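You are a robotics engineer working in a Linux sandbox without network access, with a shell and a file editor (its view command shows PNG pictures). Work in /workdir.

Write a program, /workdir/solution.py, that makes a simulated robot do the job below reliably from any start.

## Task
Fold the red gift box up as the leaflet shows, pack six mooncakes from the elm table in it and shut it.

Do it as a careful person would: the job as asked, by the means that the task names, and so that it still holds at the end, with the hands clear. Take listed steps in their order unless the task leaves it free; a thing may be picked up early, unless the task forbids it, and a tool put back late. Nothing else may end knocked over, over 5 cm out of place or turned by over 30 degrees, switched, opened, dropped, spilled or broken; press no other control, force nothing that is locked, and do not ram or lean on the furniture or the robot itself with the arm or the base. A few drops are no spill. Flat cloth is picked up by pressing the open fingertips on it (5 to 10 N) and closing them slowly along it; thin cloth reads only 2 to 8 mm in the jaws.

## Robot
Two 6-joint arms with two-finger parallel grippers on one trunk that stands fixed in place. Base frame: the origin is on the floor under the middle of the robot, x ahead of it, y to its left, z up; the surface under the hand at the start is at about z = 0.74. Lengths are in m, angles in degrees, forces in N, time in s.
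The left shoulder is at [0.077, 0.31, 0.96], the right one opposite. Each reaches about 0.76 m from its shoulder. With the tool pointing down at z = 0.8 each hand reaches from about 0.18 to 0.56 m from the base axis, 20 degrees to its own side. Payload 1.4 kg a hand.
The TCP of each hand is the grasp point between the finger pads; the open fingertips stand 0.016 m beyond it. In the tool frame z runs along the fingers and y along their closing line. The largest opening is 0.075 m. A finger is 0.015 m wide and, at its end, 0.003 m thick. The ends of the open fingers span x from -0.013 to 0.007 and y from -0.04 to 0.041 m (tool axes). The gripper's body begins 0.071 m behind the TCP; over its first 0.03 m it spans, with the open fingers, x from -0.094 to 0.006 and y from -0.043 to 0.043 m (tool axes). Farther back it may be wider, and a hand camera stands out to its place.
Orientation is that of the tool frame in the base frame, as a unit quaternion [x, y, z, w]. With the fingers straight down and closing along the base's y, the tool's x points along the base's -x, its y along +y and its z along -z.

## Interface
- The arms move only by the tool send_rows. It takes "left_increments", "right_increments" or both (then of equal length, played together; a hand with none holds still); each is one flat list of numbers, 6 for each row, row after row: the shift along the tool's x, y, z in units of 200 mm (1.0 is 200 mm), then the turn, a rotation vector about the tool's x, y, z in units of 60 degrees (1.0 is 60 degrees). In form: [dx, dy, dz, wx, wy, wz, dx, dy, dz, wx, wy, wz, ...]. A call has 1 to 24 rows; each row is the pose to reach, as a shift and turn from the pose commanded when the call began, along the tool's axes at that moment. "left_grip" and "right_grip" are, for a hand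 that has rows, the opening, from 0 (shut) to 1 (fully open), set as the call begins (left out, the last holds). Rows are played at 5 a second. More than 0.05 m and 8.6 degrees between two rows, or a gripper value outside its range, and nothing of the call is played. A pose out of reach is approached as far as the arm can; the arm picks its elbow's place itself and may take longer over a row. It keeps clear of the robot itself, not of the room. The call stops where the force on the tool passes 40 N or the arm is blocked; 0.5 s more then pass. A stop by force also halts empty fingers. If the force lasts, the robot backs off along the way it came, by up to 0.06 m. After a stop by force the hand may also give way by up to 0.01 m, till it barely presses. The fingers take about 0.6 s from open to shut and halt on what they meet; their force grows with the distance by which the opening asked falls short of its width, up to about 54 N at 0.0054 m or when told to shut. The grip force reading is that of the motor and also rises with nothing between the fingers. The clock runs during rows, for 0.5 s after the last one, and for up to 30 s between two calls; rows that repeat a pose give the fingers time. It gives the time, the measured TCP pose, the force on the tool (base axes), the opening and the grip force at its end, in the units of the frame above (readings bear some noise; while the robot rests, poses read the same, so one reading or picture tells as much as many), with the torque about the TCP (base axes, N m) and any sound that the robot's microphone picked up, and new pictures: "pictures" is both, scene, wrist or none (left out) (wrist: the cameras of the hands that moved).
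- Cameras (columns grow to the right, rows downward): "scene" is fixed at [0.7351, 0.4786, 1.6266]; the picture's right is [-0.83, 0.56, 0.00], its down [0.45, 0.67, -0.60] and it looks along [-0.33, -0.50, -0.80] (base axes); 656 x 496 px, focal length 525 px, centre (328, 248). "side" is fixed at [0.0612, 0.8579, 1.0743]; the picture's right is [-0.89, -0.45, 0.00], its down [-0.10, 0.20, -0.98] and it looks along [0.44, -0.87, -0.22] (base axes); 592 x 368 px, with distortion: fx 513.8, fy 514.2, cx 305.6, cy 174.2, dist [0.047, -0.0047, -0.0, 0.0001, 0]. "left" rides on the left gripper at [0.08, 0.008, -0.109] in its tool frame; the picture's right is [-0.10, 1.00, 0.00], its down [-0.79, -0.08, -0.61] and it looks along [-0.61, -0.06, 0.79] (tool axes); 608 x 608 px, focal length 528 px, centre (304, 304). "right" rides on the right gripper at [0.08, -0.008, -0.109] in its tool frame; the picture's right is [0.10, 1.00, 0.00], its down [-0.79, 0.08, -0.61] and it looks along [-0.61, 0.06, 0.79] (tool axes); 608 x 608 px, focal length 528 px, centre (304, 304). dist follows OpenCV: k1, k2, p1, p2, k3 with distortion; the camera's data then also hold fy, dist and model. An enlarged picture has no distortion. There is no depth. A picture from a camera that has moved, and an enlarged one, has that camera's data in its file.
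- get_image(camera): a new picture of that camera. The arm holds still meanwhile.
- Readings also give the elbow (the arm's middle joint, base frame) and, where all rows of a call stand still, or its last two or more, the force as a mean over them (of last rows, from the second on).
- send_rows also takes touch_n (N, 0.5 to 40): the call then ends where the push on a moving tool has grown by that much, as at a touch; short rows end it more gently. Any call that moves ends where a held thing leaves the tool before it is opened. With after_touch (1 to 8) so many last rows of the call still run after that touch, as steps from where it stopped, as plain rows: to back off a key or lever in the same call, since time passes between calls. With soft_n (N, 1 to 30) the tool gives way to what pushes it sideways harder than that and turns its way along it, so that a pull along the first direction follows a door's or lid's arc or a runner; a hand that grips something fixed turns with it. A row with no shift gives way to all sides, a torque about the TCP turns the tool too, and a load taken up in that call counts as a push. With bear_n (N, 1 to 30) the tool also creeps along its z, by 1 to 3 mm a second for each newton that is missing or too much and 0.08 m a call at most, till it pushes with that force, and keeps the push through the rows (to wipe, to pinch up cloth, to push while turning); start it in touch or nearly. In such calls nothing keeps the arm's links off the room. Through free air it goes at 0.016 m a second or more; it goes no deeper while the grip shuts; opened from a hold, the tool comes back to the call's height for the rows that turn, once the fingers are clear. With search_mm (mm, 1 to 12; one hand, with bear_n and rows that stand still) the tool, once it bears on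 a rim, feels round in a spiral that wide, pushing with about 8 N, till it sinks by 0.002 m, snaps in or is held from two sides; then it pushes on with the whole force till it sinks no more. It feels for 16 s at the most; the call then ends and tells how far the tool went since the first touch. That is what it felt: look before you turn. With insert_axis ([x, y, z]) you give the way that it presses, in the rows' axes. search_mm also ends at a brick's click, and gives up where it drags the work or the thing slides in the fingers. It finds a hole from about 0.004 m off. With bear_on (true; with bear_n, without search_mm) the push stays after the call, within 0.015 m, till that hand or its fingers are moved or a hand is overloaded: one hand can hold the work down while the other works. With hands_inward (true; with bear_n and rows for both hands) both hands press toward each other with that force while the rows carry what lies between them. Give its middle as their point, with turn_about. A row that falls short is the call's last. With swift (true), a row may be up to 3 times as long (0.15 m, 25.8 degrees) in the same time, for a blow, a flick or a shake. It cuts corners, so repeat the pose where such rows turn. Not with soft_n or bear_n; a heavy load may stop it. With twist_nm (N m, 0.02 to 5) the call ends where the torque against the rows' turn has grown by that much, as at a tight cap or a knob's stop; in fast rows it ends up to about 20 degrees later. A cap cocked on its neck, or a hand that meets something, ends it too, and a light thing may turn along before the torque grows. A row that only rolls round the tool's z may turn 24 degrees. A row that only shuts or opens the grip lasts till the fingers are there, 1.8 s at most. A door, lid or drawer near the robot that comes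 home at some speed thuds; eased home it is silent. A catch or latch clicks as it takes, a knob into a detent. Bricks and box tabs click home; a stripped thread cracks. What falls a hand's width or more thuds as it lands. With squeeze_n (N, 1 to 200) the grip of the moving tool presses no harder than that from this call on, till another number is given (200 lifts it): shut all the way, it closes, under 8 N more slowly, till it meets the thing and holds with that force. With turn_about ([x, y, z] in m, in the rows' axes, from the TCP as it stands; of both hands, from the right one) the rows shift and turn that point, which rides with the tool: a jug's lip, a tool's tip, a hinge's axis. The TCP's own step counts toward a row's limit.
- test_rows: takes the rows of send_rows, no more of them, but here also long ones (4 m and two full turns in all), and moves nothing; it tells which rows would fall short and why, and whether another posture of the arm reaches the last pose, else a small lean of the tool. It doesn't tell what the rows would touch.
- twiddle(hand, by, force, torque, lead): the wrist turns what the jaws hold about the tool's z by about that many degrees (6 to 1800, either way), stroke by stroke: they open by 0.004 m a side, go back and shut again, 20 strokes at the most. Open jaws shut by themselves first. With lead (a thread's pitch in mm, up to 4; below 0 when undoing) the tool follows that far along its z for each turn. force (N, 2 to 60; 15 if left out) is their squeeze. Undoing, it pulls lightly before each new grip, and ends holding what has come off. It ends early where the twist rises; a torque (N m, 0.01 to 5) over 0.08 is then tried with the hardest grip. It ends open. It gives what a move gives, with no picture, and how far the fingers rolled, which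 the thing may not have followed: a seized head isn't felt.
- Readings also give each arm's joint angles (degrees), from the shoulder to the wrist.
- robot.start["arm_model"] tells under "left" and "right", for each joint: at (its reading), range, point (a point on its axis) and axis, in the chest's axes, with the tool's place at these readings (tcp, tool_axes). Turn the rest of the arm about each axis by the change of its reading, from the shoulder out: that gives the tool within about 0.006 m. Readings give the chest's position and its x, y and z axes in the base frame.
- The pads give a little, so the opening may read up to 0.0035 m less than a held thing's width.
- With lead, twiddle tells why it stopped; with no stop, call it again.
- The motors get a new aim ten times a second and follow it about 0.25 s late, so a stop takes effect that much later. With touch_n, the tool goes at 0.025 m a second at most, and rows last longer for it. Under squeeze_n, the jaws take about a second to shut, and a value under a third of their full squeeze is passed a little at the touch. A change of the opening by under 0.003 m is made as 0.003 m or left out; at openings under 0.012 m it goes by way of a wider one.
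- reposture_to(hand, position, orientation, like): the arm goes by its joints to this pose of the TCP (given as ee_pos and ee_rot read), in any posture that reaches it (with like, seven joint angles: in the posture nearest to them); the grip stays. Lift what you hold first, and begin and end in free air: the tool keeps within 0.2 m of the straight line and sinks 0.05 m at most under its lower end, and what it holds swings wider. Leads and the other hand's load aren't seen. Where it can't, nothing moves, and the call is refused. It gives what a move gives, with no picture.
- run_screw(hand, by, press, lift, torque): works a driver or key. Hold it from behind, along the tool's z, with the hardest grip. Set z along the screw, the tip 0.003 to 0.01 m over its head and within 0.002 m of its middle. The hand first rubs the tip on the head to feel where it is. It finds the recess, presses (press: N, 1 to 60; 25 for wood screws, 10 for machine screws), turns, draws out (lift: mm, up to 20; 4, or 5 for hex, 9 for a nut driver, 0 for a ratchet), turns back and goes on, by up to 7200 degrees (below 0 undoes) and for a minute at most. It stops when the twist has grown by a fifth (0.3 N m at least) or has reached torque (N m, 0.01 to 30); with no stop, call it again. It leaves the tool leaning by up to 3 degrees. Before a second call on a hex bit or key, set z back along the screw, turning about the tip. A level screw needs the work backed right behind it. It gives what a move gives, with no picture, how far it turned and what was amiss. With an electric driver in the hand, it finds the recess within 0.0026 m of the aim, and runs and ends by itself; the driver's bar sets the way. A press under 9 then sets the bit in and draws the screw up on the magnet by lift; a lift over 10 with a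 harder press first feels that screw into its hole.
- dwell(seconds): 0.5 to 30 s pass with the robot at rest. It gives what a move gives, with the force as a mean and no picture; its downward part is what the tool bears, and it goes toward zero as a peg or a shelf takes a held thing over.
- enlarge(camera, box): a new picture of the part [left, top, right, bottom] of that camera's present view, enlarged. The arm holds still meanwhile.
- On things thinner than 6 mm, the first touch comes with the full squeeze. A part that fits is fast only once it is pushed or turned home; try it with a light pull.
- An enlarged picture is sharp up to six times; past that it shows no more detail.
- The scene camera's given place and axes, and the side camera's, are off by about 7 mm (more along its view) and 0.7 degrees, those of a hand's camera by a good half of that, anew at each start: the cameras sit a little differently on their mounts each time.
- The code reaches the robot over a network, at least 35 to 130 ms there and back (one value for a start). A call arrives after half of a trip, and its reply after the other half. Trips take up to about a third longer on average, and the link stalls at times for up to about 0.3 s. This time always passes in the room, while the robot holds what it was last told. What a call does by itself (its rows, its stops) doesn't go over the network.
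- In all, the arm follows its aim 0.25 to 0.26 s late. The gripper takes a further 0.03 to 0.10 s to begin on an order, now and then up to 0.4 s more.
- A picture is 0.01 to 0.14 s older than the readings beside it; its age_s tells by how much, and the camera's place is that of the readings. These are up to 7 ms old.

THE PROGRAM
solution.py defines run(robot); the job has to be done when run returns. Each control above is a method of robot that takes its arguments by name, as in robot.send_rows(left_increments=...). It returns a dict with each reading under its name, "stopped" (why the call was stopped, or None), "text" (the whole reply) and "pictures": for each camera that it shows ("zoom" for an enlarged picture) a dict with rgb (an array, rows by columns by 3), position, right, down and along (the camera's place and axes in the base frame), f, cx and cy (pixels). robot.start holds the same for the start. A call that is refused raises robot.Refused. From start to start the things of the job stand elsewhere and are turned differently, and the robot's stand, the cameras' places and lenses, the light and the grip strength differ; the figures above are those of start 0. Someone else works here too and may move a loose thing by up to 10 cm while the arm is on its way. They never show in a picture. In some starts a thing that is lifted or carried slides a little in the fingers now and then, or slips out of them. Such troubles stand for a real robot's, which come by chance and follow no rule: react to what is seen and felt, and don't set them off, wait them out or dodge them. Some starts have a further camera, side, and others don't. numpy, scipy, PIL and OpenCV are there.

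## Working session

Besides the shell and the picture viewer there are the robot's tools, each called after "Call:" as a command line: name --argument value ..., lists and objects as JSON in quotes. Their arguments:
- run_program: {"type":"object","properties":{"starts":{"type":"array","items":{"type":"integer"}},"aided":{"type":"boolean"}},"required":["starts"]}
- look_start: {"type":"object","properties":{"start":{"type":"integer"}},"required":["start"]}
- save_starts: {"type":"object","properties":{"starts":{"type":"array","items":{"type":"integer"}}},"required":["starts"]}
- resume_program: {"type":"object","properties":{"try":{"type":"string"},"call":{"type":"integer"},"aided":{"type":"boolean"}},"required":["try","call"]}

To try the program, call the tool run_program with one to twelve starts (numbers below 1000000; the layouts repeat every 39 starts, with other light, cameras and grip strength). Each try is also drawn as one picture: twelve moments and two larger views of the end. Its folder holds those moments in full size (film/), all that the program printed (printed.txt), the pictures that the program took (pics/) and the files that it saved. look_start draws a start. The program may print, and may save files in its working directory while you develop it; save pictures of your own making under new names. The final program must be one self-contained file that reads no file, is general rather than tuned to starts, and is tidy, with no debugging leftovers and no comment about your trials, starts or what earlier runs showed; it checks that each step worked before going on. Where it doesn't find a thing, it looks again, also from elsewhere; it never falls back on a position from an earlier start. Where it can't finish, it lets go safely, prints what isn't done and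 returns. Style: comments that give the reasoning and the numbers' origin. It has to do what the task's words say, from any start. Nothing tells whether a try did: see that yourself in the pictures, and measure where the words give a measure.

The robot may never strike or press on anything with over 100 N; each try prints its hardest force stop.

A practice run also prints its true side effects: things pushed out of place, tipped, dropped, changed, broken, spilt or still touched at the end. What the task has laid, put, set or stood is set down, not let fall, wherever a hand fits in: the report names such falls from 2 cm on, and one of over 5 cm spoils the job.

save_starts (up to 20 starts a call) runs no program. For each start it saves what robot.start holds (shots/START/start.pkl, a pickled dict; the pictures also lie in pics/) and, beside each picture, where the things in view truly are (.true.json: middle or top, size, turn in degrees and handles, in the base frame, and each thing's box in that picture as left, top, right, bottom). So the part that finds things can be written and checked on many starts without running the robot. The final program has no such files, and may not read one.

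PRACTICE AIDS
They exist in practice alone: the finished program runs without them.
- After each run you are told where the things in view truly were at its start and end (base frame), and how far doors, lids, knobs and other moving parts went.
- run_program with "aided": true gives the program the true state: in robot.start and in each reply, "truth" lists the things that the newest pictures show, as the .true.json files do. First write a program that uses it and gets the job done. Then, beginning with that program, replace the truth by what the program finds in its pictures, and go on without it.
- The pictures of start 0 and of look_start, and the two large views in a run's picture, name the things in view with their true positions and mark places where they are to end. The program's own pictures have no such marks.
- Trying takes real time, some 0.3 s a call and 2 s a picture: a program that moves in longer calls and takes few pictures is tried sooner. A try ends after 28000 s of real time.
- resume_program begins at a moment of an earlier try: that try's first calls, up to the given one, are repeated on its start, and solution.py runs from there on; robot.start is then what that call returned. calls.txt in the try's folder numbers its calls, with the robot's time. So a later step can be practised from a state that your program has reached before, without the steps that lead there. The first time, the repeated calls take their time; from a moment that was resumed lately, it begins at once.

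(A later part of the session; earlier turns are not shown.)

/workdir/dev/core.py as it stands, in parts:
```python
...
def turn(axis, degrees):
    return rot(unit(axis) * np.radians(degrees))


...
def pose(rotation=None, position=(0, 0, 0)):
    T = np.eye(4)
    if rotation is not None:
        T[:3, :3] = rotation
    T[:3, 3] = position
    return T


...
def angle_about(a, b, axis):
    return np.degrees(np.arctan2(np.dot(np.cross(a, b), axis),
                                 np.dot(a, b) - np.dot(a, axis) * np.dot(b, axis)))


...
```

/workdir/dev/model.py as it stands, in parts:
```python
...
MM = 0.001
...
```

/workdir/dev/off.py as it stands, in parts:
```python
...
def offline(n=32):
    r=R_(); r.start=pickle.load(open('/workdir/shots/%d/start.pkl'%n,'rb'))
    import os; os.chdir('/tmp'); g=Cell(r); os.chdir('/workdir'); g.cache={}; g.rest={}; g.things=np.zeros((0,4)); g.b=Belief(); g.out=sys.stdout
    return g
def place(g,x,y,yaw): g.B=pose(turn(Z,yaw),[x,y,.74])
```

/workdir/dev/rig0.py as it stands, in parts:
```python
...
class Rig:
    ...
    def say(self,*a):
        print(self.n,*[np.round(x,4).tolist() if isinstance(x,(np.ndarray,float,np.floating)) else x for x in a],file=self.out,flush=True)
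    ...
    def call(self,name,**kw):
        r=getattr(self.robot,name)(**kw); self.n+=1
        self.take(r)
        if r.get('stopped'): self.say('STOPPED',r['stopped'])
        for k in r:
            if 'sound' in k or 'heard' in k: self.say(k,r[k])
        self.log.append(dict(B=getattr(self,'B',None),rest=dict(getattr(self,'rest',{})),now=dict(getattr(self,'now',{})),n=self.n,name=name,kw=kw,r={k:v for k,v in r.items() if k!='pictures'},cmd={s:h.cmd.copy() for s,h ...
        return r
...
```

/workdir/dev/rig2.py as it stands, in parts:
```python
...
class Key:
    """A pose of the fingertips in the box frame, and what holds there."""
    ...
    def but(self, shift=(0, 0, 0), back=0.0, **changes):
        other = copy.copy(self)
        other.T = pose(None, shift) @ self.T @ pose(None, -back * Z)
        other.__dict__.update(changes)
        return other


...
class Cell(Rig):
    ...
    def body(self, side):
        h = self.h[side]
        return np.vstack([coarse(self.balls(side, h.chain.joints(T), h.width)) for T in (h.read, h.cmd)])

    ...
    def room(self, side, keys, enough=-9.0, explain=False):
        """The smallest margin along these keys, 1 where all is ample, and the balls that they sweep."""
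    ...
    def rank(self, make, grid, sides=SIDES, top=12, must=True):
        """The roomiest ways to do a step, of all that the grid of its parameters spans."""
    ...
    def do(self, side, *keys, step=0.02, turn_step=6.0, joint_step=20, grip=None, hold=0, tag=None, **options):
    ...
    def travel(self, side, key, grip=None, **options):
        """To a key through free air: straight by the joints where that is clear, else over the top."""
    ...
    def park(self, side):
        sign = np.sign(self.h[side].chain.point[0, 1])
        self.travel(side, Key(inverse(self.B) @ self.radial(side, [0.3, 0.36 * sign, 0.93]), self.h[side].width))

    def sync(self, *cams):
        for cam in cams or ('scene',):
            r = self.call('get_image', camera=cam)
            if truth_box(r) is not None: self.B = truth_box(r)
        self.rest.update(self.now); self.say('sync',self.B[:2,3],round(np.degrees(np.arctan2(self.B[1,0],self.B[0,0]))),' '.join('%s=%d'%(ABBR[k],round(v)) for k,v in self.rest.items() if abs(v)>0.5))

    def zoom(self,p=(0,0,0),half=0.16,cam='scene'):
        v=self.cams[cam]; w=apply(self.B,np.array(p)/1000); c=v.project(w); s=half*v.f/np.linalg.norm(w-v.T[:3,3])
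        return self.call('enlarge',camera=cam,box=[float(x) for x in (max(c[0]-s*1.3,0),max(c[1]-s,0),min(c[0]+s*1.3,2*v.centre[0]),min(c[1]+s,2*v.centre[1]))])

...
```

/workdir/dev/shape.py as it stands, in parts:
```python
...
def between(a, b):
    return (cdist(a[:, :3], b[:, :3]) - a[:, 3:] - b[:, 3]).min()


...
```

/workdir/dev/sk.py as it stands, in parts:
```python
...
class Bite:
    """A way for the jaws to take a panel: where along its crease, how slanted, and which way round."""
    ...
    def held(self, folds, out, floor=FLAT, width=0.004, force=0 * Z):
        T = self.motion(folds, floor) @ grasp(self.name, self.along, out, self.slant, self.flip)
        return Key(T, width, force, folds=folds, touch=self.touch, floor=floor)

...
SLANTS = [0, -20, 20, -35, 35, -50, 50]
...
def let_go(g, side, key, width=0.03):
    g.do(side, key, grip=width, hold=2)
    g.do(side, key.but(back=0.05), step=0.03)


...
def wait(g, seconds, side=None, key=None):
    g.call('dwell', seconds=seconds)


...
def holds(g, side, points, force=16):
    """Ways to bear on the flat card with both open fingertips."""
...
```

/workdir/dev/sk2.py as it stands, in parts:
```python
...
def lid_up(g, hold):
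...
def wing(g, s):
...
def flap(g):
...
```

```bash
cd /workdir; cat dev/sk2.py dev/e39.py dev/e40.py dev/e41.py dev/e43.py dev/e44.py dev/e45.py; cat dev/x.sh dev/y.sh dev/last.sh dev/off.py
```

```text
def carry(g, side, key, goal, lift=0.003):
    """Slide the box to a pose by the panel that the hand holds."""
    motion = inverse(g.B) @ goal
    keys = [Key(pose(None, lift * Z) @ blend(np.eye(4), motion, u) @ key.T) for u in (0, 0.25, 0.5, 0.75, 1)]
    g.do(side, *keys, step=0.012, turn_step=4, hold=2)
    g.B = goal
    g.do(side, key.but(force=-2 * Z), tag='carried')


def lid_shape(share):
    soft = np.interp(share, [0, 0.6, 1], [0, 1, 0.45])
    return {"back": 50 * share - 12 * soft, "lid": 11 * soft, "flap": 1.5 * soft}, FLAT


def lid_up(g, hold):
    def make(lean, *how):
        b = Bite("flap", *how)
        k = b.lift(lid_shape, lean, 4, (1.5, 0.5))
        return [k[2], k[-2], k[4], b.held({"back": 90, "lid": 4}, 0.017), b.held({"back": 52, "lid": 1}, 0.017), b.held({"back": 52, "lid": 1}, 0.06, width=0.03)]
    found = g.rank(make, [[14, 22], [0, -0.04, 0.04], [-30, 30], [1, -1]], ["right"])
    g.say([(round(f[0], 2), f[1], f[2]) for f in found[:4]], g.room(found[0][1], found[0][3], explain=True))
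    score, way, floor = pair(found, holds(g, "left", [(0, -0.02), (0, 0.01)], 20))
    g.say(score, way[:3], floor[:3])
    _, side, how, keys, _ = way
    hold = rehold(g, "left", hold, floor[3])
    take_edge(g, side, Bite("flap", *how[1:]).lift(lid_shape, how[0], 4, (1.5, 0.5)))
    g.do(side, keys[3], tag='upright', pictures='wrist')
    wait(g, 9)
    g.do(side, keys[4], tag='eased')
    let_go(g, side, keys[4])
    return hold


def wing_keys(g, s, slant, flip, first, raised, out=0.018):
    name = ("wing", s)
    sign = PANELS[name][2][1]
    bite = Bite(name, sign * 0.036, -sign * slant, flip)
    lid = {"back": g.rest["back"], "lid": g.rest.get("lid", 0)}

    def at(angle, back=lid["back"], width=0.004):
        return bite.held({**lid, "back": back, name: angle}, out, width=width)

    flat = at(0).T
    start = at(first, width=0.03 + first * 0.0003)
    start = start.but(flat[:3, 3] - start.T[:3, 3], folds=lid)
    return [start.but(-0.045 * flat[:3, 2]), start, at(first), at(90, raised), at(OVER, raised), at(86),
            at(86, width=0.022), at(86, width=0.022).but(back=0.045)]


def wing(g, s):
    side = "right"
    found = g.rank(functools.partial(wing_keys, g, s), [[25, 45, 55, 65, 80], [1, -1], [0, 25, 50], [g.rest["back"] + d for d in (0, 25)]], [side])
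    found = sorted(found, key=lambda f: -(min(f[0], 0.8, between(f[4], g.body("left")) / 0.16) - f[2][2] / 300))
    keys = found[0][3]
    g.say([(round(f[0], 2), f[2], round(between(f[4], g.body("left")), 3)) for f in found[:4]], g.room(side, keys, explain=True))
    g.travel(side, keys[0])
    g.do(side, keys[1], hold=1, tag='round', pictures='wrist')
    g.do(side, keys[2], grip=0, step=0.006, hold=2, tag='pinch', pictures='wrist')
    g.do(side, *keys[3:5], step=0.012, turn_step=7, tag='turned', pictures='wrist')
    wait(g, 10)
    g.do(side, keys[5], turn_step=8, tag='eased')
    g.do(side, keys[6], grip=keys[6].width, hold=2)
    g.do(side, keys[7], tag='off', pictures='wrist')
    g.rest["wing", s] = 85


def flap(g):
    side = "right"
    lid = {"back": g.rest["back"], "lid": g.rest["lid"]}
    def make(*how):
        b = Bite("flap", *how)
        return [b.held(lid, 0.06, width=0.03), b.held(lid, 0.015, width=0.03), b.held({"back": 88, "lid": 2}, 0.016, force=12 * Z),
                b.held({"back": 50, "lid": 0, "flap": 55}, 0.016), b.held({"back": 22, "lid": 0, "flap": 118}, 0.016, force=2 * Y - 2 * Z),
                b.held({"back": 38, "lid": 6, "flap": 68}, 0.016)]
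    found = g.rank(make, [[0, -0.04, 0.04], SLANTS, [1, -1]], [side], top=30)
    found = sorted(found, key=lambda f: -min(f[0], 0.8, between(f[4], g.body("left")) / 0.1))
    keys = found[0][3]
    g.say([(round(f[0], 2), f[2], round(between(f[4], g.body("left")), 3)) for f in found[:4]], g.room(side, keys, explain=True))
    g.travel(side, keys[0])
    g.do(side, keys[1], hold=1, tag='round')
    g.do(side, keys[1], grip=0, hold=2, tag='pinch')
    g.do(side, keys[2], step=0.012, tag='upright', pictures='wrist')
    wait(g, 6)
    g.do(side, *keys[3:5], step=0.012, tag='turned', pictures='wrist')
    wait(g, 9)
    g.do(side, keys[5], tag='eased')
    let_go(g, side, keys[5])


def across_wall(outer, across, force, slant, flip, folds=None):
    R = Bite("front", 0, slant, flip).held({"front": 90}, 0).T[:3, :3]
    outer, across = np.array([0, *outer]) * MM, np.array([0, *across]) * MM
    T = pose(turn(X, angle_about(Y, across, X)) @ R, outer + across / 2 + 0.004 * abs(np.sin(np.radians(slant))) * Z)
    return Key(T, np.linalg.norm(across), (0, *force), folds=folds, touch=("inner", "rim", "front"))


def shut_lid(g):
    def horn(*how):
        seated = across_wall((-78, 23), (18, 18), (0, -8), *how)
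        return [seated.but(0.05 * Z, force=0 * Z), seated, seated.but(back=0.04, force=0 * Z)]

    def push(tilt, swing, roll):
        def at(back, lid, force):
            folds = {"back": back, "lid": lid}
            M = fold(folds)["lid"]
            point = apply(M, [0, 0.2531, 0]) + [0, 0.008, -0.028] if back + lid < 100 else apply(M, [0, 0.22, 0])
            R = turn(X, -tilt) @ aim(heading(swing, 0), heading(swing + roll))
            return Key(pose(R, point), 0, force, folds=folds, touch=("lid", "flap"))
        start = at(g.rest["back"], g.rest["lid"], 0 * Z).but(0.015 * Y)
        normal = lambda lid: turn(X, 90 + lid) @ Z
        return [start.but(0.06 * Z), start, at(65, 15, -Y), at(90, 30, 3 * normal(30)), at(90, 42, 3 * normal(42)), at(90, 55, 3 * normal(55)),
                at(90, 64, 3 * normal(64)), at(90, 72, 5 * normal(72)), at(90, 80, 7 * normal(80)), at(90, 90, -8 * Z)]

    horns = g.rank(horn, [SLANTS[:3], [1, -1]], ["left"])
    pushes = g.rank(push, [[0, 15, 30], [0], [0, 30, -30, 180]], ["right"])
    score, a, b = pair(horns, pushes)
    g.say(score, a[:3], b[:3], g.room('right', b[3], explain=True))
    horn, keys = a[3], b[3]
    g.travel("left", horn[0])
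    land(g, "left", horn[1], 'horn')
    g.travel("right", keys[0])
    for key in keys[1:-1]:
        g.do("right", key, step=0.012, tag='push', pictures='wrist')
    g.call('get_image', camera='left')
    g.do("left", horn[1].but(force=0 * Z), horn[2], step=0.008, tag='out', pictures='wrist')
    g.do("right", keys[-1], step=0.006, tag='home')
    g.park("left")
    wait(g, 10)
    g.do("right", keys[-1].but(force=0 * Z), keys[-1].but(0.07 * Z, force=0 * Z), step=0.012, tag='off', pictures='wrist')
    g.park("right")
def front_rim(g, hold):
    stages = ((70, 10, 9, 8), (78, 20, 18, 16), (78, 32, 20, 20), (66, 44, 18, 18), (45, 62, 16, 12), (15, 95, 15, 6), (28, 56, 4, 0))
    def make(lean, *how):
        b = Bite("inner", *how)
        k = b.lift(front_shape, lean, 4.5, (4, 2.5))
        return [k[2], k[-2], k[4]] + [b.held({"front": f, "rim": r, "inner": i}, 0.024, force=-push * Z) for f, r, i, push in stages]
    found = g.rank(make, [[12, 20], [0, -0.018, 0.018], [-30, 30], [1, -1]], ["left"])
    g.say([(round(f[0], 2), f[1], f[2]) for f in found[:4]], g.room(found[0][1], found[0][3], explain=True))
    _, side, how, keys, _ = found[0]
    second = other(side)
    bite = Bite("inner", *how[1:])
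    early = (found[0][0], side, how, keys, g.room(side, keys[:4])[1])
    score, _, near = pair([early], holds(g, second, [(0, 0.02), (0, 0.04)], 22))
    g.say(score, near[:3])
    hold = rehold(g, second, hold, near[3])
    take_edge(g, side, bite.lift(front_shape, how[0], 4.5, (4, 2.5)))
    g.do(side, keys[3], step=0.012, tag='low')
    g.do(second, hold[0].but(force=0 * Z), hold[1])
    g.park(second)
    for key in keys[4:-1]:
        g.do(side, key, step=0.006, turn_step=3, hold=1, tag='over', pictures='wrist')
    wait(g, 9)
    g.do(side, keys[-1], tag='eased')
    let_go(g, side, keys[-1])

def work(g):
    g.sync()
    side, second, hold = ears(g, 'back ear')
    g.do(second, hold[0].but(force=0*Z), hold[1])
    g.park('left')
    g.sync()
    side, second, hold = ears(g, 'front ear')
    g.park('left')
    g.sync()
    front_rim(g, hold)
    g.park('left')
    g.sync()
    g.zoom((0,-60,0),.1)
def work(g):
    g.sync()
    def make(slant, flip):
        R = Bite("front", 0, slant, flip).held({"front": 90}, 0).T[:3, :3]
        stand = 0.004 * abs(np.sin(np.radians(slant)))
        def key(outer, across, force, folds):
            outer, across = np.array([0, *outer]) * MM, np.array([0, *across]) * MM
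            T = pose(turn(X, angle_about(Y, across, X)) @ R, outer + across / 2 + stand * Z)
            return Key(T, np.linalg.norm(across), (0, *force), folds=dict(zip(("front", "rim", "inner"), folds)), touch=("inner", "rim", "front"))
        rest = [g.rest[name] for name in ("front", "rim", "inner")]
        A=(27,36)
        return [key((-162, 65), A, (0, 0), rest), key((-162, 11), A, (0, 0), rest),
            key((-140, 11), A, (0, 0), rest), key((-120, 17), A, (1, 0), (36, 68, 4)),
            key((-97, 21), A, (2, 0), (50, 70, 4)), key((-85, 24), A, (5, 0), (70, 65, 4)),
            key((-76, 26), A, (6, 0), (90, 60, 3)), key((-76, 26), (36, 27), (3, -2), (90, 75, 4)),
            key((-76, 25), (38, 17), (2, -6), (90, 92, 8)), key((-76, 23), (37, 10), (1, -12), (90, 95, 25)),
            key((-76, 19), (34, 5), (1, -12), (90, 95, 40)), key((-76, 15), (26, 1), (0, -8), (90, 92, 62)),
            key((-76, 12), (18, 0), (0, -6), (90, 80, 88)), key((-75.4, 11), (11, 0), (0, -6), (90, 90, 90))]
    found = g.rank(make, [SLANTS[:5], [1, -1]], ["left"])
    g.say([(round(f[0], 2), f[1], f[2]) for f in found[:4]], g.room(found[0][1], found[0][3], explain=True))
    score, way, floor = pair(found, holds(g, "right", [(0, 0.03), (0, 0.05)], 22))
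    g.say(score, way[:3], floor[:3])
    _, side, how, keys, _ = way
    g.travel(side, keys[0])
    hold = rehold(g, "right", None, floor[3])
    g.do(side, keys[1], tag='beside')
    for i,key in enumerate(keys[2:],2):
        if i>6: g.do(side, key, step=0.006, turn_step=3, tag='move')
        g.do(side, key, grip=key.width, step=0.006, turn_step=3, tag='roof %d'%i, pictures='wrist', hold=2)
        if i==8:
            g.do('right', hold[0].but(force=0 * Z), hold[1]); g.park('right')
    centre = keys[-1]
    g.do(side, centre, grip=0, squeeze_n=200, hold=4, tag='squeezed', pictures='wrist')
    g.do(side, centre.but(force=0 * Z), step=0.006, tag='eased')
    g.do(side, centre.but(force=0 * Z), grip=0.04, hold=3, tag='open')
    g.do(side, centre.but(back=0.07, force=0 * Z), tag='up', pictures='wrist')
    g.park('left'); g.sync(); g.zoom((0,-60,0),.1)
def work(g):
    h=g.h['left']
    def grip(w,n,rows,tag):
        g.play({'left':[h.cmd]*rows},{'left':w/JAWS},squeeze_n=n); g.report('left',Key(g.at('left')),tag)
    for n in (7,10,14,20):
        grip(0,n,10,'squeeze %d'%n)
    grip(0,6,10,'less')
    grip(.014,200,10,'open')
    grip(.03,200,10,'open')
    g.call('get_image',camera='left')
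def work(g):
    side='left'; h=g.h[side]
    g.sync()
    here=Key(g.at(side),.03)
    g.say(here.T[:3,3])
    k=here.but(); k.T[1:3,3]=-.071,.026
    g.do(side,k,tag='up',hold=1)
    g.do(side,k,grip=0,squeeze_n=10,hold=10,tag='clamp')
    for f in (6,12,18,24):
        g.do(side,k.but(force=-f*Z),step=.004,hold=4,tag='push %d'%f)
    g.do(side,Key(g.at(side)),grip=.014,squeeze_n=200,hold=5,tag='open')
    g.do(side,Key(g.at(side)),grip=.03,hold=5,tag='open',pictures='wrist')
def work(g):
    side='left'
    g.sync()
    k=Key(g.at(side),.03); k.T[1:3,3]=-.071,.02
    g.do(side,k,hold=1)
    g.do(side,k,grip=0,squeeze_n=200,hold=3,tag='clamp')
    carry(g,side,k,pose(turn(Z,157),[.43,.06,.74]))
    let_go(g,side,k)
    g.sync()
    hold=lid_up(g,None)
    g.sync()
    wing(g,-1)
    g.sync()
    wing(g,1)
    g.sync()
    g.zoom((0,100,50),.2)
def work(g):
    g.sync()
    wing(g,1)
    g.sync()
    flap(g)
    g.park('right')
    k=Key(g.at('left'),.06)
    g.do('left',k,k.but(.07*Z))
    g.sync()
    shut_lid(g)
    g.sync()
    wait(g,10)
    g.sync()
    g.zoom((0,0,40),.13)
#!/bin/bash
# x.sh experiment.py [checkpoint.pkl] -> solution.py
cd /workdir
if [ -n "$2" ]; then python3 -c "print('SAVED=',open('$2','rb').read())" > /tmp/saved.py; else echo "SAVED=None" > /tmp/saved.py; fi
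dev/mk.sh dev/core.py dev/model.py dev/shape.py dev/vis.py dev/est.py dev/flat.py /tmp/saved.py dev/rig0.py dev/rig1.py dev/rig2.py $1
#!/bin/bash
# y.sh experiment.py runNumber call
cd /workdir
python3 - "$2" "$3" <<'P'
import sys,glob,pickle,re
d=glob.glob('runs/%03d_*'%int(sys.argv[1]))[0]; n=int(sys.argv[2])
cps=glob.glob(d+'/cp_*.pkl')
if cps: cp=pickle.load(open(cps[0],'rb'))
else: cp=pickle.loads(eval(re.search(r'^SAVED= ?(.*)$',open(d+'/solution.py').read(),re.M).group(1)))
e=[e for e in pickle.load(open(d+'/log.pkl','rb')) if e['n']==n][0]
cp['h']=e['cmd']; cp['n']=n
cp.update({k:e[k] for k in('B','rest','now') if k in e})
pickle.dump(cp,open('/tmp/cp.pkl','wb')); print(d)
P
dev/x.sh "$1" /tmp/cp.pkl
#!/bin/bash
# show out.txt of the newest run and a montage of its pictures matching pattern $1
cd /workdir; d=$(ls -d runs/* | sort -V | tail -1); echo $d; cat $d/out.txt | sed 's/np.float64//g' | cut -c1-220; tail -5 $d/printed.txt
rm -f view/a.png; f=$(ls $d/pics/*.png | grep -v /000_ | grep -E "${1:-.}")
[ -n "$f" ] && python3 dev/mont.py view/a.png ${2:-4} ${3:-480} $f
# offline Cell for reach studies
import pickle,sys,time
SAVED=None
for f in 'core model shape vis est flat rig0 rig1 rig2 sk'.split(): exec(open('/workdir/dev/%s.py'%f).read())
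class R_: pass
def offline(n=32):
    r=R_(); r.start=pickle.load(open('/workdir/shots/%d/start.pkl'%n,'rb'))
    import os; os.chdir('/tmp'); g=Cell(r); os.chdir('/workdir'); g.cache={}; g.rest={}; g.things=np.zeros((0,4)); g.b=Belief(); g.out=sys.stdout
    return g
def place(g,x,y,yaw): g.B=pose(turn(Z,yaw),[x,y,.74])
```

```bash
cd /workdir; cat dev/vis.py dev/est.py dev/flat.py; cat dev/mk.sh dev/mont.py
```

```text
# The blank in its own frame (m): origin under the middle of the floor panel, y toward the lid.
CARD = 0.0027
HALF_OUTLINE = np.array([
    (0, 285.6), (75.5, 285.6), (87, 253.1), (92.5, 253.1), (92.5, 245.9), (125, 233.5), (125, 157.4),
    (117.9, 143.5), (110.7, 132.9), (101.9, 124.4), (96.9, 122.1), (92.6, 121.1), (92.6, 115.3),
    (96.4, 115.3), (96.4, 70.7), (99.9, 70.7), (99.9, 118.8), (125.6, 118.8), (135.6, 98.9),
    (135.6, 70.7), (137.5, 70.7), (137.5, -70.7), (135.6, -70.7), (135.6, -104.8), (125.7, -124.8),
    (100, -124.8), (100, -70.7), (97.9, -70.7), (97.9, -117), (94.1, -117), (90.9, -162),
    (70.6, -162), (69.1, -164.9), (37.4, -164.9), (35.9, -162), (0, -162)]) / 1000
HALF_SLOT = np.array([(35, -65.9), (35, -70.7), (71.5, -70.7), (71.5, -65.9), (35, -65.9)]) / 1000


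def redness(rgb):
    """log(R B / G^2): about 1.2 on the card, 0 on grey, below 0 on wood and pastry."""
    c = np.log(cv2.GaussianBlur(rgb.astype(np.float32), (0, 0), 0.8) + 6)
    return c[..., 0] + c[..., 2] - 2 * c[..., 1]


def sample(image, pixels):
    p = np.asarray(pixels, np.float32)
    flat = p.reshape(-1, p.shape[-2], 2) if p.ndim > 2 else p[None]
    out = cv2.remap(image, flat[..., 0], flat[..., 1], cv2.INTER_LINEAR, borderMode=cv2.BORDER_REPLICATE)
    return out.reshape(p.shape[:-1] + image.shape[2:])


def outline_points(spacing=0.004):
    pts, out, seg = [], [], []
    k = 0
    for line in (HALF_OUTLINE, HALF_SLOT):
        for a, b in zip(line[:-1], line[1:]):
            length = np.linalg.norm(b - a)
            n = int(length / spacing)
            d = (b - a) / length
            for s in (np.arange(n) + 0.5) / max(n, 1):
                for m in (1, -1):
                    p = a + s * (b - a)
                    pts.append((m * p[0], p[1], CARD)); out.append((-m * d[1], d[0], 0)); seg.append(k)
            k += 1
    return np.array(pts), np.array(out), np.array(seg)


def finger_apex(view, guess):
    """The pixel of a fingertip's top in a hand picture, near a guess; None where it isn't clear."""
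    red = cv2.GaussianBlur(view.rgb[..., 0].astype(np.float32), (0, 0), 0.7)
    u, v = np.round(guess).astype(int)
    left, top = u - 55, v - 45
    patch = cv2.resize(red[top:v + 60, left:u + 55], None, fx=4, fy=4, interpolation=cv2.INTER_LINEAR)
    dark, bright = np.percentile(patch[-80:], 8), np.percentile(patch[:160], 10)
    if bright < 1.5 * dark + 15:
        return None
    _, labels, stats, _ = cv2.connectedComponentsWithStats((patch < (dark + bright) / 2).astype(np.uint8))
    rows, columns = np.nonzero(labels == 1 + stats[1:, cv2.CC_STAT_AREA].argmax())
    first = rows.min()
    cap = (rows >= first + 16) & (rows < first + 32)
    if first == 0 or not cap.any() or not 24 < cap.sum() / 16 < 80:
        return None
    # The cap's area gives its top more finely than its first row does.
    height = np.count_nonzero(rows < first + 24) / (cap.sum() / 16)
    return np.array([left + (columns[cap].mean() + 0.5) / 4 - 0.5, top + (first + 24 - height) / 4 - 0.5])


# ---------------------------------------------------------------------------------------------
# What the robot knows: one Gaussian over the arms' errors, the cameras' mounts and the box.

APEX = np.array([4.8, 2.0, 16.0]) * MM   # a shut finger's top as its camera sees it, tool axes


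class Belief:
    def __init__(self):
        spreads = {"scene": [0.008, 0.008, 0.015, 0.012, 0.012, 0.012],
                   "box": [0.1, 0.1, 0.0005, 0.001, 0.001, 0.5],
                   "folds": [0.002] * len(CREASES)}
        for side in SIDES:
            spreads[side, "zero"] = np.radians([0.7] * 6)
            spreads[side, "sag"] = np.radians([0, 0.04, 0.05, 0.15, 0.15, 0])
            spreads[side, "play"] = np.radians([0.15, 0.2, 0.15, 0.2, 0.25, 0.25])
            spreads[side, "mount"] = [0.004, 0.004, 0.008, 0.007, 0.007, 0.007]
        ends = np.cumsum([len(v) for v in spreads.values()])
        self.part = {k: np.arange(e - len(v), e) for (k, v), e in zip(spreads.items(), ends)}
        self.spread = np.concatenate(list(spreads.values())) + 1e-7
        self.x = np.zeros(ends[-1])
        self.P = np.diag(self.spread ** 2)
        for side in SIDES:
            self[side, "sag"] = np.radians([0, 0.04, 0.05, 0.12, 0.1, 0])

    def __getitem__(self, key):
        return self.x[self.part[key]]

    def __setitem__(self, key, value):
        self.x[self.part[key]] = value

    def forget(self, index, spread):
        self.P[index, :] = self.P[:, index] = 0
        self.P[index, index] = np.square(spread)

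    def loosen(self, index, spread):
        self.P[index, index] += np.square(spread)

    def box(self):
        b = self["box"]
        return pose(rot([b[3], b[4], 0]) @ rot(b[5] * Z), b[:3])

    def folds(self):
        return dict(zip(CREASES, np.degrees(self["folds"])))

    def crease(self, name):
        return self.part["folds"][CREASES.index(name)]

    def joint_errors(self, hand, q):
        side = hand.side
        return np.degrees(self[side, "zero"] + self[side, "play"]
                          + self[side, "sag"] * hand.chain.weight_torques(q))

    def camera(self, view):
        """A picture's true camera pose, and each unknown's effect on it as (index, v, w) twists."""
        if view.hand is None:
            key, T, twists = "scene", view.T @ nudge(self["scene"]), []
        else:
            side, chain = view.hand.side, view.hand.chain
            key, q = (side, "mount"), view.q + self.joint_errors(view.hand, view.q)
            T = chain.forward(q) @ view.mount @ nudge(self[key])
            load = chain.weight_torques(view.q)
            twists = [(self.part[side, name][j], gain * np.cross(p, a), gain * a)
                      for j, (p, a) in enumerate(zip(*chain.lines(q)))
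                      for name, gain in (("zero", 1), ("play", 1), ("sag", load[j]))]
        for k, a in enumerate(T[:3, :3].T):
            twists += [(self.part[key][k], a, 0 * a), (self.part[key][k + 3], np.cross(T[:3, 3], a), a)]
        return T, twists

    def solve(self, measure, prior, rounds=3):
        """Gauss-Newton from the present mean; measure() gives weighted residuals and slopes."""
        information = np.linalg.inv(self.P / np.outer(self.spread, self.spread))
        for _ in range(rounds):
            r, J = measure()
            J = J * self.spread
            H = information + J.T @ J
            self.x = self.x - self.spread * np.linalg.solve(H, J.T @ r + information @ ((self.x - prior) / self.spread))
        return np.linalg.inv(H) * np.outer(self.spread, self.spread)

    def see_fingertips(self, view):
        """Tie the hand's camera to the fingers by the pixels of their open tips."""
        key = (view.hand.side, "mount")
        tips = np.array([APEX * [1, s, 1] + s * view.width / 2 * Y for s in (1, -1)])
        found = [finger_apex(view, p) for p in view.project(tips, view.mount @ nudge(self[key]))]
        if found[0] is None or found[1] is None:
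            return False

        def residuals(six):
            return (view.project(tips, view.mount @ nudge(six)) - found).ravel() / 0.6

        def measure():
            J = np.zeros((4, len(self.x)))
            r = residuals(self[key])
            J[:, self.part[key]] = np.array([residuals(self[key] + 1e-6 * e) - r for e in np.eye(6)]).T / 1e-6
            return r, J

        prior = self.x.copy()
        P = self.solve(measure, prior)
        if np.abs(residuals(self[key])).max() > 2.5:
            self.x = prior
            return False
        self.P = P
        return True

    def slopes(self, view, points, panels, normals):
        """Pixels of points of the blank, and how each unknown moves them along image normals."""
        T, twists = self.camera(view)
        B, placed = self.box(), fold(self.folds())
        motions = np.array([B @ placed[name] for name in NAMES])
        world = np.einsum("nij,nj->ni", motions[panels, :3, :3], points) + motions[panels, :3, 3]
        local = apply(inverse(T), world)
        depth = np.maximum(local[:, 2:], 1e-3)
        g = np.hstack([normals, -(normals * local[:, :2]).sum(1, keepdims=True) / depth]) * view.f / depth
        g = g @ T[:3, :3].T
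        moment = np.cross(world, g)
        J = np.zeros((len(points), len(self.x)))
        for index, v, w in twists:
            J[:, index] = -(g @ v + moment @ w)
        J[:, self.part["box"]] = np.hstack([g, np.cross(world - B[:3, 3], g)])
        for name in CREASES:
            _, point, axis, _ = PANELS[name]
            M = motions[NAMES.index(name)]
            carried = np.array([name in lineage(other) for other in NAMES])[panels]
            J[:, self.crease(name)] = carried * (np.cross(world - apply(M, point), g) @ (M[:3, :3] @ axis))
        return view.project(world, T), J


def finger_mask(belief, view):
    m = np.zeros(view.rgb.shape[:2], np.uint8)
    if view.hand is not None:
        C = view.mount @ nudge(belief[view.hand.side, "mount"])
        for s in (1, -1):
            pts = np.array([(7, -1, 18), (7, 6, 18), (-10, -1, 18), (-10, 6, 18), (8, -1, -60), (8, 28, -60), (-94, -1, -55), (-94, 28, -55)]) * MM
            pts = (pts + Y * view.width / 2) * [1, s, 1]
            cv2.fillConvexPoly(m, cv2.convexHull(view.project(pts, C).astype(np.int32)), 1)
        m[int(view.project([0.012, 0, -0.05], C)[1]):] = 1
    return m


def see_flat(belief, view, ranges=(24, 12, 8, 5, 3, 2)):
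    red, mask = redness(view.rgb), finger_mask(belief, view)
    prior = belief.x.copy()
    size = np.array(view.rgb.shape[1::-1])
    pts = EDGE_AT + CARD * Z
    for reach in ranges:
        T, _ = belief.camera(view)
        placed = fold(belief.folds()); B = belief.box()
        M = np.array([B @ placed[n] for n in NAMES])[EDGE_PANEL]
        at = lambda q: view.project(np.einsum("nij,nj->ni", M[:, :3, :3], q) + M[:, :3, 3], T)
        p = at(pts); t = at(pts + np.cross(EDGE_OUT, Z) * MM) - p
        n = np.stack([-t[:, 1], t[:, 0]], 1) / np.linalg.norm(t, axis=1)[:, None]
        n *= np.sign(((at(pts + EDGE_OUT * MM) - p) * n).sum(1))[:, None]
        s = np.arange(-reach - 2, reach + 2.01, 0.5)
        px = np.clip(p[:, None] + n[:, None] * s[None, :, None], -10, 1000)
        pr, mk = sample(red, px), sample(mask, px)
        g = (pr[:, :-8] - pr[:, 8:]) * (mk[:, :-8] == 0) * (mk[:, 8:] == 0) * (pr[:, :-8] > 0.6)
        k, val = g.argmax(1), g.max(1)
        ok = (p > 5).all(1) & (p < size - 5).all(1) & (val > 0.45) & (sample(mask, np.clip(p, -10, 1000)) == 0)
        w = np.clip(g - val[:, None] * 0.6, 0, None) * (abs(np.arange(g.shape[1])[None] - k[:, None]) < 6)
        e = (p + n * ((w * s[4:-4]).sum(1) / (w.sum(1) + 1e-9))[:, None])[ok]
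        if ok.sum() < 10:
            belief.x = prior
            return 0, 9
        def measure():
            q, J = belief.slopes(view, pts[ok], EDGE_PANEL[ok], n[ok])
            r = ((q - e) * n[ok]).sum(1)
            w = 1 / (max(1.5, reach / 3) * np.sqrt(1 + (r / max(0.7, reach / 3)) ** 2))
            measure.r = r
            return r * w, J * w[:, None]
        P = belief.solve(measure, prior)
    belief.P = P
    return int(ok.sum()), float(np.median(abs(measure.r)))
#!/bin/bash
# usage: mk.sh file... ; concatenates into solution.py
cd /workdir; cat "$@" > solution.py; python3 -c "import ast;ast.parse(open('solution.py').read())"
import sys
from PIL import Image, ImageDraw
def mont(files,out,cols,w=None,labels=None):
    ims=[Image.open(f).convert('RGB') if isinstance(f,str) else f for f in files]
    if w: ims=[i.resize((w,int(i.height*w/i.width)),Image.LANCZOS) for i in ims]
    W=max(i.width for i in ims);H=max(i.height for i in ims)
    rows=(len(ims)+cols-1)//cols
    M=Image.new('RGB',(W*cols,H*rows))
    d=ImageDraw.Draw(M)
    for k,i in enumerate(ims):
        M.paste(i,((k%cols)*W,(k//cols)*H))
        l=labels[k] if labels else (files[k][-32:] if isinstance(files[k],str) else str(k))
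        d.text(((k%cols)*W+3,(k//cols)*H+3),l,fill=(255,255,0))
    M.save(out)
if __name__=='__main__':
    mont(sys.argv[4:],sys.argv[1],int(sys.argv[2]),int(sys.argv[3]) or None)
```

View /workdir/start0/pics/000_scene.png

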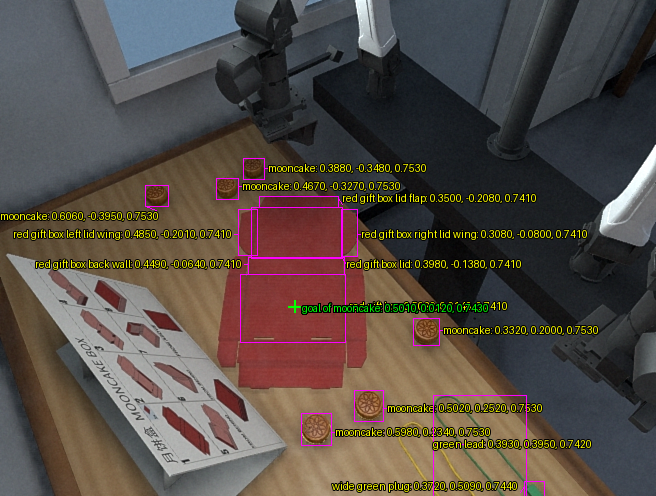

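```bash
cd /workdir; cat runs/074_start32/out.txt | sed 's/np.float64//g' | cut -c1-200; ls runs/074_start32 runs/074_start32/pics; cat runs/075_start32/out.txt | sed 's/np.float64//g'| cut -c1-250
```

```text
174 sync [0.435, 0.041] -169 rbe=76 rs=89 rfe=90 fw=89 wt=82 iw=97 lfe=90 ls=91 llw=1 lbe=75
176 clamp l err [-1, -1, -2] F [0, 0, 0] w 8 60 box [0, 0] 0 (1, 0) fw=90 iw=100 lbe=75 ls=91 rbe=76 rs=89 wt=81
178 carried l err [0, 1, -2] F [0, 0, -1] w 8 60 box [2, 1] 0 (1, 0) fw=90 iw=100 lbe=75 ls=91 rbe=76 rs=89 wt=80
181 sync [0.428, 0.059] 157 rbe=76 rs=89 rfe=90 fw=89 wt=80 iw=98 lfe=90 ls=91 llw=1 lbe=75
181 [((0.82), 'right', [14, -0.04, -30, 1]), ((0.81), 'right', [22, -0.04, -30, 1]), ((0.37), 'right', [14, 0, -30, 1]), ((0.36), 'right', [22, 0, -30, 1])] ((0.74), ('joints', 2))
181 0.4932 ((0.8178833516517252), 'right', [14, -0.04, -30, 1]) (1.2, 'left', [(0, -0.02), 30, -60, 0])
183 hold l err [4, -1, -2] F [0, 0, -20] w 59 0 box [0, 0] 0 (0, 0) fw=89 iw=98 lbe=75 ls=91 rbe=76 rs=89 wt=80
185 landed r err [-2, -2, 1] F [0, -1, -6] w 70 0 box [0, 0] 0 (0, 0) fw=89 iw=98 llw=1 ls=91 rs=89 wt=80
186 touch r err [-1, 7, 0] F [0, -6, -5] w 70 2 box [0, 0] 0 (0, 0) fw=89 iw=98 llw=1 ls=91 rs=89 wt=80
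187 lift r err [-2, -3, -8] F [0, -3, 6] w 61 2 box [0, -1] 0 (0, 0) fw=89 iw=98 llw=1 ls=91 lid=1 rs=89 wt=80
188 lift r err [-4, -4, -4] F [5, -1, 11] w 61 2 box [0, -1] 0 (0, 0) fw=89 iw=98 llw=1 ls=91 lid=3 rs=89 wt=80
189 lift r err [-3, -5, -3] F [4, -2, 8] w 45 2 box [1, -2] 0 (0, 0) fw=89 iw=98 llw=1 ls=91 lid=5 rs=89 wt=80
190 lift r err [-4, -7, -5] F [4, -1, 7] w 30 2 box [1, -3] 0 (0, 0) fw=89 iw=98 llw=1 ls=90 lid=17 lf=2 rs=89 wt=80
191 lift r err [7, -5, -12] F [2, 1, 4] w 20 0 box [1, -3] 0 (0, 0) bw=14 fw=89 iw=98 ls=89 lid=40 lf=2 rs=89 wt=80
192 lift r err [4, -6, -5] F [1, 0, 1] w 20 0 box [1, -3] 0 (0, 0) fw=89 iw=98 llw=1 ls=89 lid=43 lf=2 rs=89 wt=80
193 pinch r err [3, -7, -5] F [1, 1, 3] w 2 60 box [1, -3] 0 (0, 0) fw=89 iw=98 llw=1 ls=89 lid=42 lf=20 rs=89 wt=80
194 upright r err [1, 20, -24] F [2, -2, 7] w 2 60 box [-1, -1] 1 (1, 1) fw=89 iw=98 llw=1 ls=88 lid=76 lf=1 rs=88 wt=80
196 eased r err [7, 3, -18] F [4, 8, 11] w 2 60 box [1, 2] -1 (0, 0) fw=89 iw=98 llw=1 ls=88 lid=41 lf=-2 rs=88 wt=80
199 sync [0.426, 0.058] 156 rbe=76 lid=41 bw=10 rs=88 lf=-1 rfe=90 fw=89 wt=80 iw=98 lfe=90 ls=88 llw=1 lbe=75
199 [((0.54), [65, 1, 0, 10.4], (0.107)), ((0.54), [65, 1, 0, -4.6], (0.11)), ((0.48), [65, 1, 25, 10.4], (0.107)), ((0.48), [65, 1, 25, -4.6], (0.11))] ((0.49), ('flap', 4))
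201 round r err [-1, -1, -5] F [0, 1, 1] w 30 0 box [0, 0] 0 (0, 0) bw=10 fw=89 iw=98 lfe=90 llw=1 ls=88 rs=88 wt=80
202 pinch r err [0, -2, -4] F [0, 2, 1] w 2 60 box [0, 0] 0 (0, 0) bw=11 fw=89 iw=98 lfe=90 ls=88 rs=88 wt=80
203 turned r err [6, -7, -5] F [0, 2, 3] w 2 60 box [1, 1] 0 (0, 0) fw=89 iw=98 lfe=90 llw=146 lid=52 lf=-1 rs=88 wt=80
205 eased r err [-1, -7, -2] F [0, 1, 1] w 2 60 box [0, 1] 1 (0, 0) fw=89 iw=98 lfe=90 llw=87 ls=88 lf=-1 rs=88 wt=80
207 off r err [2, -4, -10] F [0, 1, 4] w 22 0 box [0, 1] 1 (0, 0) fw=89 iw=98 lfe=90 llw=87 ls=88 rfe=90 rs=88 wt=80
208 sync [0.426, 0.057] 157 rbe=76 lid=36 bw=11 rs=88 lf=-1 rfe=90 fw=89 wt=80 iw=98 lfe=90 ls=88 llw=87 lbe=75
208 [((0.5), [65, -1, 50, 36.2], (0.047)), ((0.5), [65, -1, 50, 11.2], (0.11)), ((0.5), [65, -1, 50, -3.8000000000000007], (0.11)), ((0.37), [55, -1, 50, 11.2], (0.094))] ((0.46), ('flap', 4))
210 round r err [1, -2, -7] F [4, 4, 9] w 45 0 box [0, 0] 0 (0, 0) fw=89 iw=98 ls=88 lf=-1 rfe=90 rs=88 wt=80
211 pinch r err [1, -2, -5] F [3, 3, 5] w 2 60 box [-1, 1] 1 (0, 0) fw=89 iw=98 ls=88 lid=39 rfe=90 rlw=50 rs=88 wt=80
212 SHORT ['row 9 (row 9: the arm would meet the other arm; short by 0.005 m and 5.0 degrees)']
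213 real 313 cpu 8
213 checkpoint end call 213
runs/074_start32:
calls.txt
cp_end.pkl
film
film.png
log.pkl
out.txt
pics
printed.txt
solution.py

runs/074_start32/pics:
220_left.json
220_left.png
221_scene.json
221_scene.png
228_scene.json
228_scene.png
242_right.json
242_right.png
247_scene.json
247_scene.png
249_right.json
249_right.png
250_right.json
250_right.png
251_right.json
251_right.png
256_right.json
256_right.png
257_scene.json
257_scene.png
259_right.json
259_right.png
260_right.json
260_right.png
261_right.json
261_right.png
262_scene.json
262_scene.png
209 sync [0.426, 0.057] 157 rbe=76 lid=36 bw=5 rs=88 lf=-1 rfe=90 fw=89 wt=80 iw=98 lfe=90 ls=88 llw=87 lbe=75
209 [((-0.07), [65, -1, 50, 4.9], (0.124)), ((-0.07), [65, -1, 50, 29.9], (0.071)), ((-0.38), [55, -1, 50, 4.9], (0.107)), ((-0.38), [55, -1, 50, 29.9], (0.049))] ((-0.07), ('trunk', 0))
211 SHORT ["row 1 (row 1: the arm would meet the robot's body; short by 0.009 m and 0.0 degrees)"]
212 real 19 cpu 4
212 checkpoint end call 212
```

```bash
cd /workdir; cat > /tmp/s1.py <<'E'
exec(open('/workdir/dev/off.py').read()); exec(open('/workdir/dev/sk2.py').read())
g=offline(32)
base={('side',1):88,('side',-1):88,'front':90,'rim':85,'inner':95,('front ear',1):90,('front ear',-1):90,('back ear',1):76,('back ear',-1):76}
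import time
for back,lid in ((38,28),(50,38)):
  print('back,lid',back,lid)
  for x,y in ((.38,.04),(.43,.04),(.48,.04),(.43,.1),(.43,-.02)):
    row=[]
    for yaw in (150,160,170,180,195):
        place(g,x,y,yaw); g.rest={**base,'back':back,'lid':lid}; o=[]
        for s in (-1,1):
            f=g.rank(functools.partial(wing_keys,g,s),[[25,45,55,65,80],[1,-1],[0,25,50],[back]],['right'],top=1,must=False)
            o.append('%5.2f %-12s'%(f[0][0],','.join(map(str,f[0][2][:3]))) if f else 'none              ')
        row.append(' '.join(o))
    print(x,y,' | '.join(row),flush=True)
E
time python3 /tmp/s1.py
```

```text
back,lid 38 28
0.38 0.04  0.49 65,1,0        0.49 65,-1,50     | -0.48 80,1,0        0.49 65,-1,25     | -0.48 80,1,0        0.49 65,-1,25     | none                0.49 65,-1,25     | none                0.17 65,-1,50    
0.43 0.04 -0.19 65,1,0        0.49 65,-1,25     | -0.48 80,1,0        0.49 65,-1,25     | none                0.49 65,-1,25     | none                0.41 65,-1,25     | none               -0.48 80,-1,50    
0.48 0.04 -0.48 80,1,0        0.49 65,-1,0      | none                0.49 65,-1,0      | none                0.27 65,-1,25     | none               -0.48 80,-1,50     | none               -0.58 80,-1,50    
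0.43 0.1 -0.48 80,1,0        0.44 65,-1,25     | -0.48 80,1,0        0.49 65,-1,25     | none                0.49 65,-1,0      | none               -0.01 65,-1,25     | none               -0.48 80,-1,50    
0.43 -0.02 -0.48 80,1,0        0.49 65,-1,25     | -0.48 80,1,0        0.49 65,-1,25     | none                0.49 65,-1,25     | none                0.49 65,-1,50     | none               -0.48 65,-1,50    
back,lid 50 38
0.38 0.04 none               -0.48 80,-1,0      | none               -0.48 80,-1,0      | none               -0.48 80,-1,0      | none               -0.48 80,-1,25     | none               -0.48 80,-1,25    
0.43 0.04 none               -1.14 80,-1,0      | none               -0.53 80,-1,0      | none               -0.48 80,-1,0      | none               -0.48 80,-1,25     | none               -0.48 80,-1,50    
0.48 0.04 none               none               | none               none               | none               -0.95 80,-1,0      | none               -1.02 80,-1,25     | none               none              
0.43 0.1 none               none               | none               none               | none               none               | none               -1.02 80,-1,0      | none               none              
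0.43 -0.02 none               -0.48 80,-1,0      | none               -0.48 80,-1,0      | none               -0.48 80,-1,0      | none               -0.48 80,-1,25     | none               -0.48 80,-1,50    
real	0m35.344s
user	0m33.803s
sys	0m0.272s
```

```bash
cd /workdir; python3 - <<'E'
import re
s=open('dev/sk2.py').read()
s=s.replace('''b.held({"back": 90, "lid": 4}, 0.017), b.held({"back": 52, "lid": 1}, 0.017), b.held({"back": 52, "lid": 1}, 0.06, width=0.03)]''',
'''b.held({"back": 60, "lid": 25}, 0.017, force=12 * Z), b.held({"back": 30, "lid": 26}, 0.017), b.held({"back": 30, "lid": 26}, 0.06, width=0.03)]''')
s=s.replace('holds(g, "left", [(0, -0.02), (0, 0.01)], 20))','holds(g, "left", [(0, 0.02), (0, 0.035)], 26))')
s=s.replace('''tag='upright', pictures='wrist')
    wait(g, 9)''','''tag='upright', pictures='wrist')
    wait(g, 5)''')
s=s.replace('''[g.rest["back"] + d for d in (0, 25)]''','''[g.rest["back"] + d for d in (0, -10, 10)]''')
a=s.index('def flap(g)')
s=s[:a]+'''def flap(g, over=118):
    side = "right"
    lid = {"back": g.rest["back"], "lid": g.rest["lid"]}
    def make(low, *how):
        b = Bite("flap", *how)
        def at(e, angle, **k): return b.held({"back": e / 2, "lid": e / 2, "flap": angle}, 0.017, **k)
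        return [b.held(lid, 0.06, width=0.03), b.held(lid, 0.016, width=0.03), at((low + sum(lid.values())) / 2, 60), at(low, over, force=2 * Y - 2 * Z),
                at(45, 66), at(45, 66, width=0.025).but(back=0.045)]
    found = g.rank(make, [[10, 20, 30], [0, -0.04, 0.04], SLANTS, [1, -1]], [side], top=30)
    found = sorted(found, key=lambda f: -min(f[0], 0.8, between(f[4], g.body("left")) / 0.1) - f[2][0] / 200)
    keys = found[0][3]
    g.say([(round(f[0], 2), f[2], round(between(f[4], g.body("left")), 3)) for f in found[:4]], g.room(side, keys, explain=True))
    g.travel(side, keys[0])
    g.do(side, keys[1], hold=1, tag='round')
    g.do(side, keys[1], grip=0, hold=2, tag='pinch')
    g.do(side, *keys[2:4], step=0.012, tag='turned', pictures='wrist')
    wait(g, 8)
    g.do(side, keys[4], tag='eased')
    let_go(g, side, keys[4], 0.025)


def beak(wall, outer, across, force, slant, flip, folds=None):
    """Distances out from the box's middle and up, in mm."""
    s = 1 if wall == "back" else -1
    R = Bite(wall, 0, slant, flip).held({wall: 90}, 0).T[:3, :3]
    outer, across = np.array([0, s * outer[0], outer[1]]) * MM, np.array([0, -s * across[0], across[1]]) * MM
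    T = pose(turn(X, angle_about(-s * Y, across, X)) @ R, outer + across / 2 + 0.004 * abs(np.sin(np.radians(slant))) * Z)
    return Key(T, np.linalg.norm(across), (0, -s * force[0], force[1]), folds=folds, touch=("inner", "rim", "front", "back", "lid", "flap"))


def back_wall(g):
    def make(*how):
        A = (3, 3)
        def key(outer, force, back, lid): return beak("back", outer, A, force, *how, {"back": back, "lid": lid})
        rest = g.rest["back"], g.rest["lid"]
        return [key((260, 110), (0, 0), *rest), key((215, 40), (0, 0), *rest), key((135, 12), (0, 0), rest[0], 50), key((115, 14), (1, 0), 30, 45),
                key((97, 21), (3, 2), 50, 35), key((85, 25), (6, 1), 70, 30), key((76, 27), (8, 0), 90, 30), key((110, 24), (0, 0), 52, 30), key((190, 60), (0, 0), 52, 30)]
    found = g.rank(make, [SLANTS, [1, -1]], ["right"])
    found = sorted(found, key=lambda f: -min(f[0], 0.8, between(f[4], g.body("left")) / 0.1))
    keys = found[0][3]
    g.say([(round(f[0], 2), f[2], round(between(f[4], g.body("left")), 3)) for f in found[:4]], g.room("right", keys, explain=True))
    g.travel("right", keys[0])
    for key in keys[1:-2]:
        g.do("right", key, step=0.012, tag='push')
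    g.call('get_image', camera='scene')
    wait(g, 9)
    g.do("right", *keys[-2:], tag='off')
'''
open('dev/sk2.py','w').write(s)
E
cat > dev/e46.py <<'E'
def work(g):
    g.sync()
    hold=lid_up(g,None)
    g.sync()
    wing(g,-1)
    g.sync()
    wing(g,1)
    g.sync()
    flap(g)
    g.sync()
    back_wall(g)
    g.park('right')
    g.do('left', hold[0].but(force=0 * Z), hold[1]); g.park('left')
    g.sync()
    g.zoom((0,50,50),.2)
E
dev/y.sh "dev/sk.py dev/sk2.py dev/e46.py" 74 181
```

```text
runs/074_start32
```

Call:
resume_program --try "074_start32" --call 181 --aided true

```text
start 32: the program ran to its end; ended at 588 s after 61 calls; force stops 1, the hardest at 40 N; side effects: none; picture: runs/076_start32/film.png
truly, at the start (base frame, m): red gift box middle [0.422, 0.037, 0.741], turned -179.0 degrees; mooncake middle [0.487, -0.297, 0.753], turned -10.0 degrees; red gift box inside top [0.422, 0.035, 0.743], turned -179.0 degrees; mooncake middle [0.638, -0.2, 0.753], turned 44.0 degrees; mooncake middle [0.501, 0.286, 0.753], turned -73.0 degrees; mooncake middle [0.642, 0.145, 0.753], turned 20.0 degrees; mooncake middle [0.407, -0.313, 0.753], turned -39.0 degrees; mooncake middle [0.353, 0.274, 0.753], turned -104.0 degrees; red gift box right lid wing middle [0.317, -0.152, 0.741], turned to 0.0 degrees (shut 90.0, open 0.0); red gift box right back ear middle [0.306, -0.059, 0.741], turned to 0.0 degrees (shut 90.0, open 0.0); red gift box lid middle [0.425, -0.147, 0.741], turned to 0.0 degrees (shut 90.0, open 0.0); red gift box back wall middle [0.423, -0.058, 0.741], turned to -0.0 degrees (shut 90.0, open 0.0); red gift box right side middle [0.305, 0.035, 0.741], turned to 0.0 degrees (shut 90.0, open 0.0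); red gift box lid flap middle [0.426, -0.233, 0.741], turned to 0.0 degrees (shut 90.0, open 0.0); green lead middle [0.393, 0.445, 0.742]; wide green plug middle [0.372, 0.559, 0.744], turned -107.0 degrees
truly, at the end (base frame, m): red gift box middle [0.433, 0.104, 0.741], turned 170.0 degrees; mooncake middle [0.487, -0.297, 0.753], turned -10.0 degrees; red gift box inside top [0.433, 0.103, 0.743], turned 170.0 degrees; mooncake middle [0.646, -0.211, 0.753], turned 39.0 degrees; mooncake middle [0.501, 0.286, 0.753], turned -73.0 degrees; mooncake middle [0.642, 0.145, 0.753], turned 20.0 degrees; mooncake middle [0.407, -0.313, 0.753], turned -39.0 degrees; mooncake middle [0.353, 0.274, 0.753], turned -104.0 degrees; green lead middle [0.393, 0.445, 0.742]; yellow lead middle [0.473, 0.445, 0.742]; red gift box wall top middle [0.445, 0.174, 0.783], turned to 79.4 degrees (shut 90.0, open 0.0); red gift box front wall middle [0.446, 0.178, 0.762], turned to 89.4 degrees (shut 90.0, open 0.0); red gift box inner wall middle [0.445, 0.171, 0.764], turned to 99.4 degrees (shut 90.0, open 0.0); red gift box lid flap middle [0.396, -0.113, 0.848], turned to 70.0 degrees (shut 90.0, open 0.0); red gift box right side middle [0.338, 0.121, 0.762], turned to 88.2 degrees (shut 90.0, open 0.0); wide yellow plug middle [0.452, 0.559, 0.744], turned -21.0 degrees
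truly, parts that move: red gift box right lid wing turns from 90 (shut) to 0 (open) degrees: 0 at the start, 0 to 143.9 on the way, 85.5 at the end; red gift box right back ear turns from 90 (shut) to 0 (open) degrees: 0 at the start, 0 to 85.4 on the way, 76.4 at the end; red gift box lid turns from 90 (shut) to 0 (open) degrees: 0 at the start, 0 to 58.6 on the way, 24.4 at the end; red gift box back wall turns from 90 (shut) to 0 (open) degrees: -0 at the start, -0 to 53 on the way, 12 at the end; red gift box right side turns from 90 (shut) to 0 (open) degrees: 0 at the start, 0 to 88.7 on the way, 88.2 at the end; red gift box lid flap turns from 90 (shut) to 0 (open) degrees: 0 at the start, 0 to 119.3 on the way, 70 at the end; red gift box front wall turns from 90 (shut) to 0 (open) degrees: 89.3 at the start, 89.3 to 90.5 on the way, 89.4 at the end; red gift box inner wall turns from 90 (shut) to 0 (open) degrees: 97.3 at the start, 97.3 to 100.4 on the way, 99.4 at the end
```

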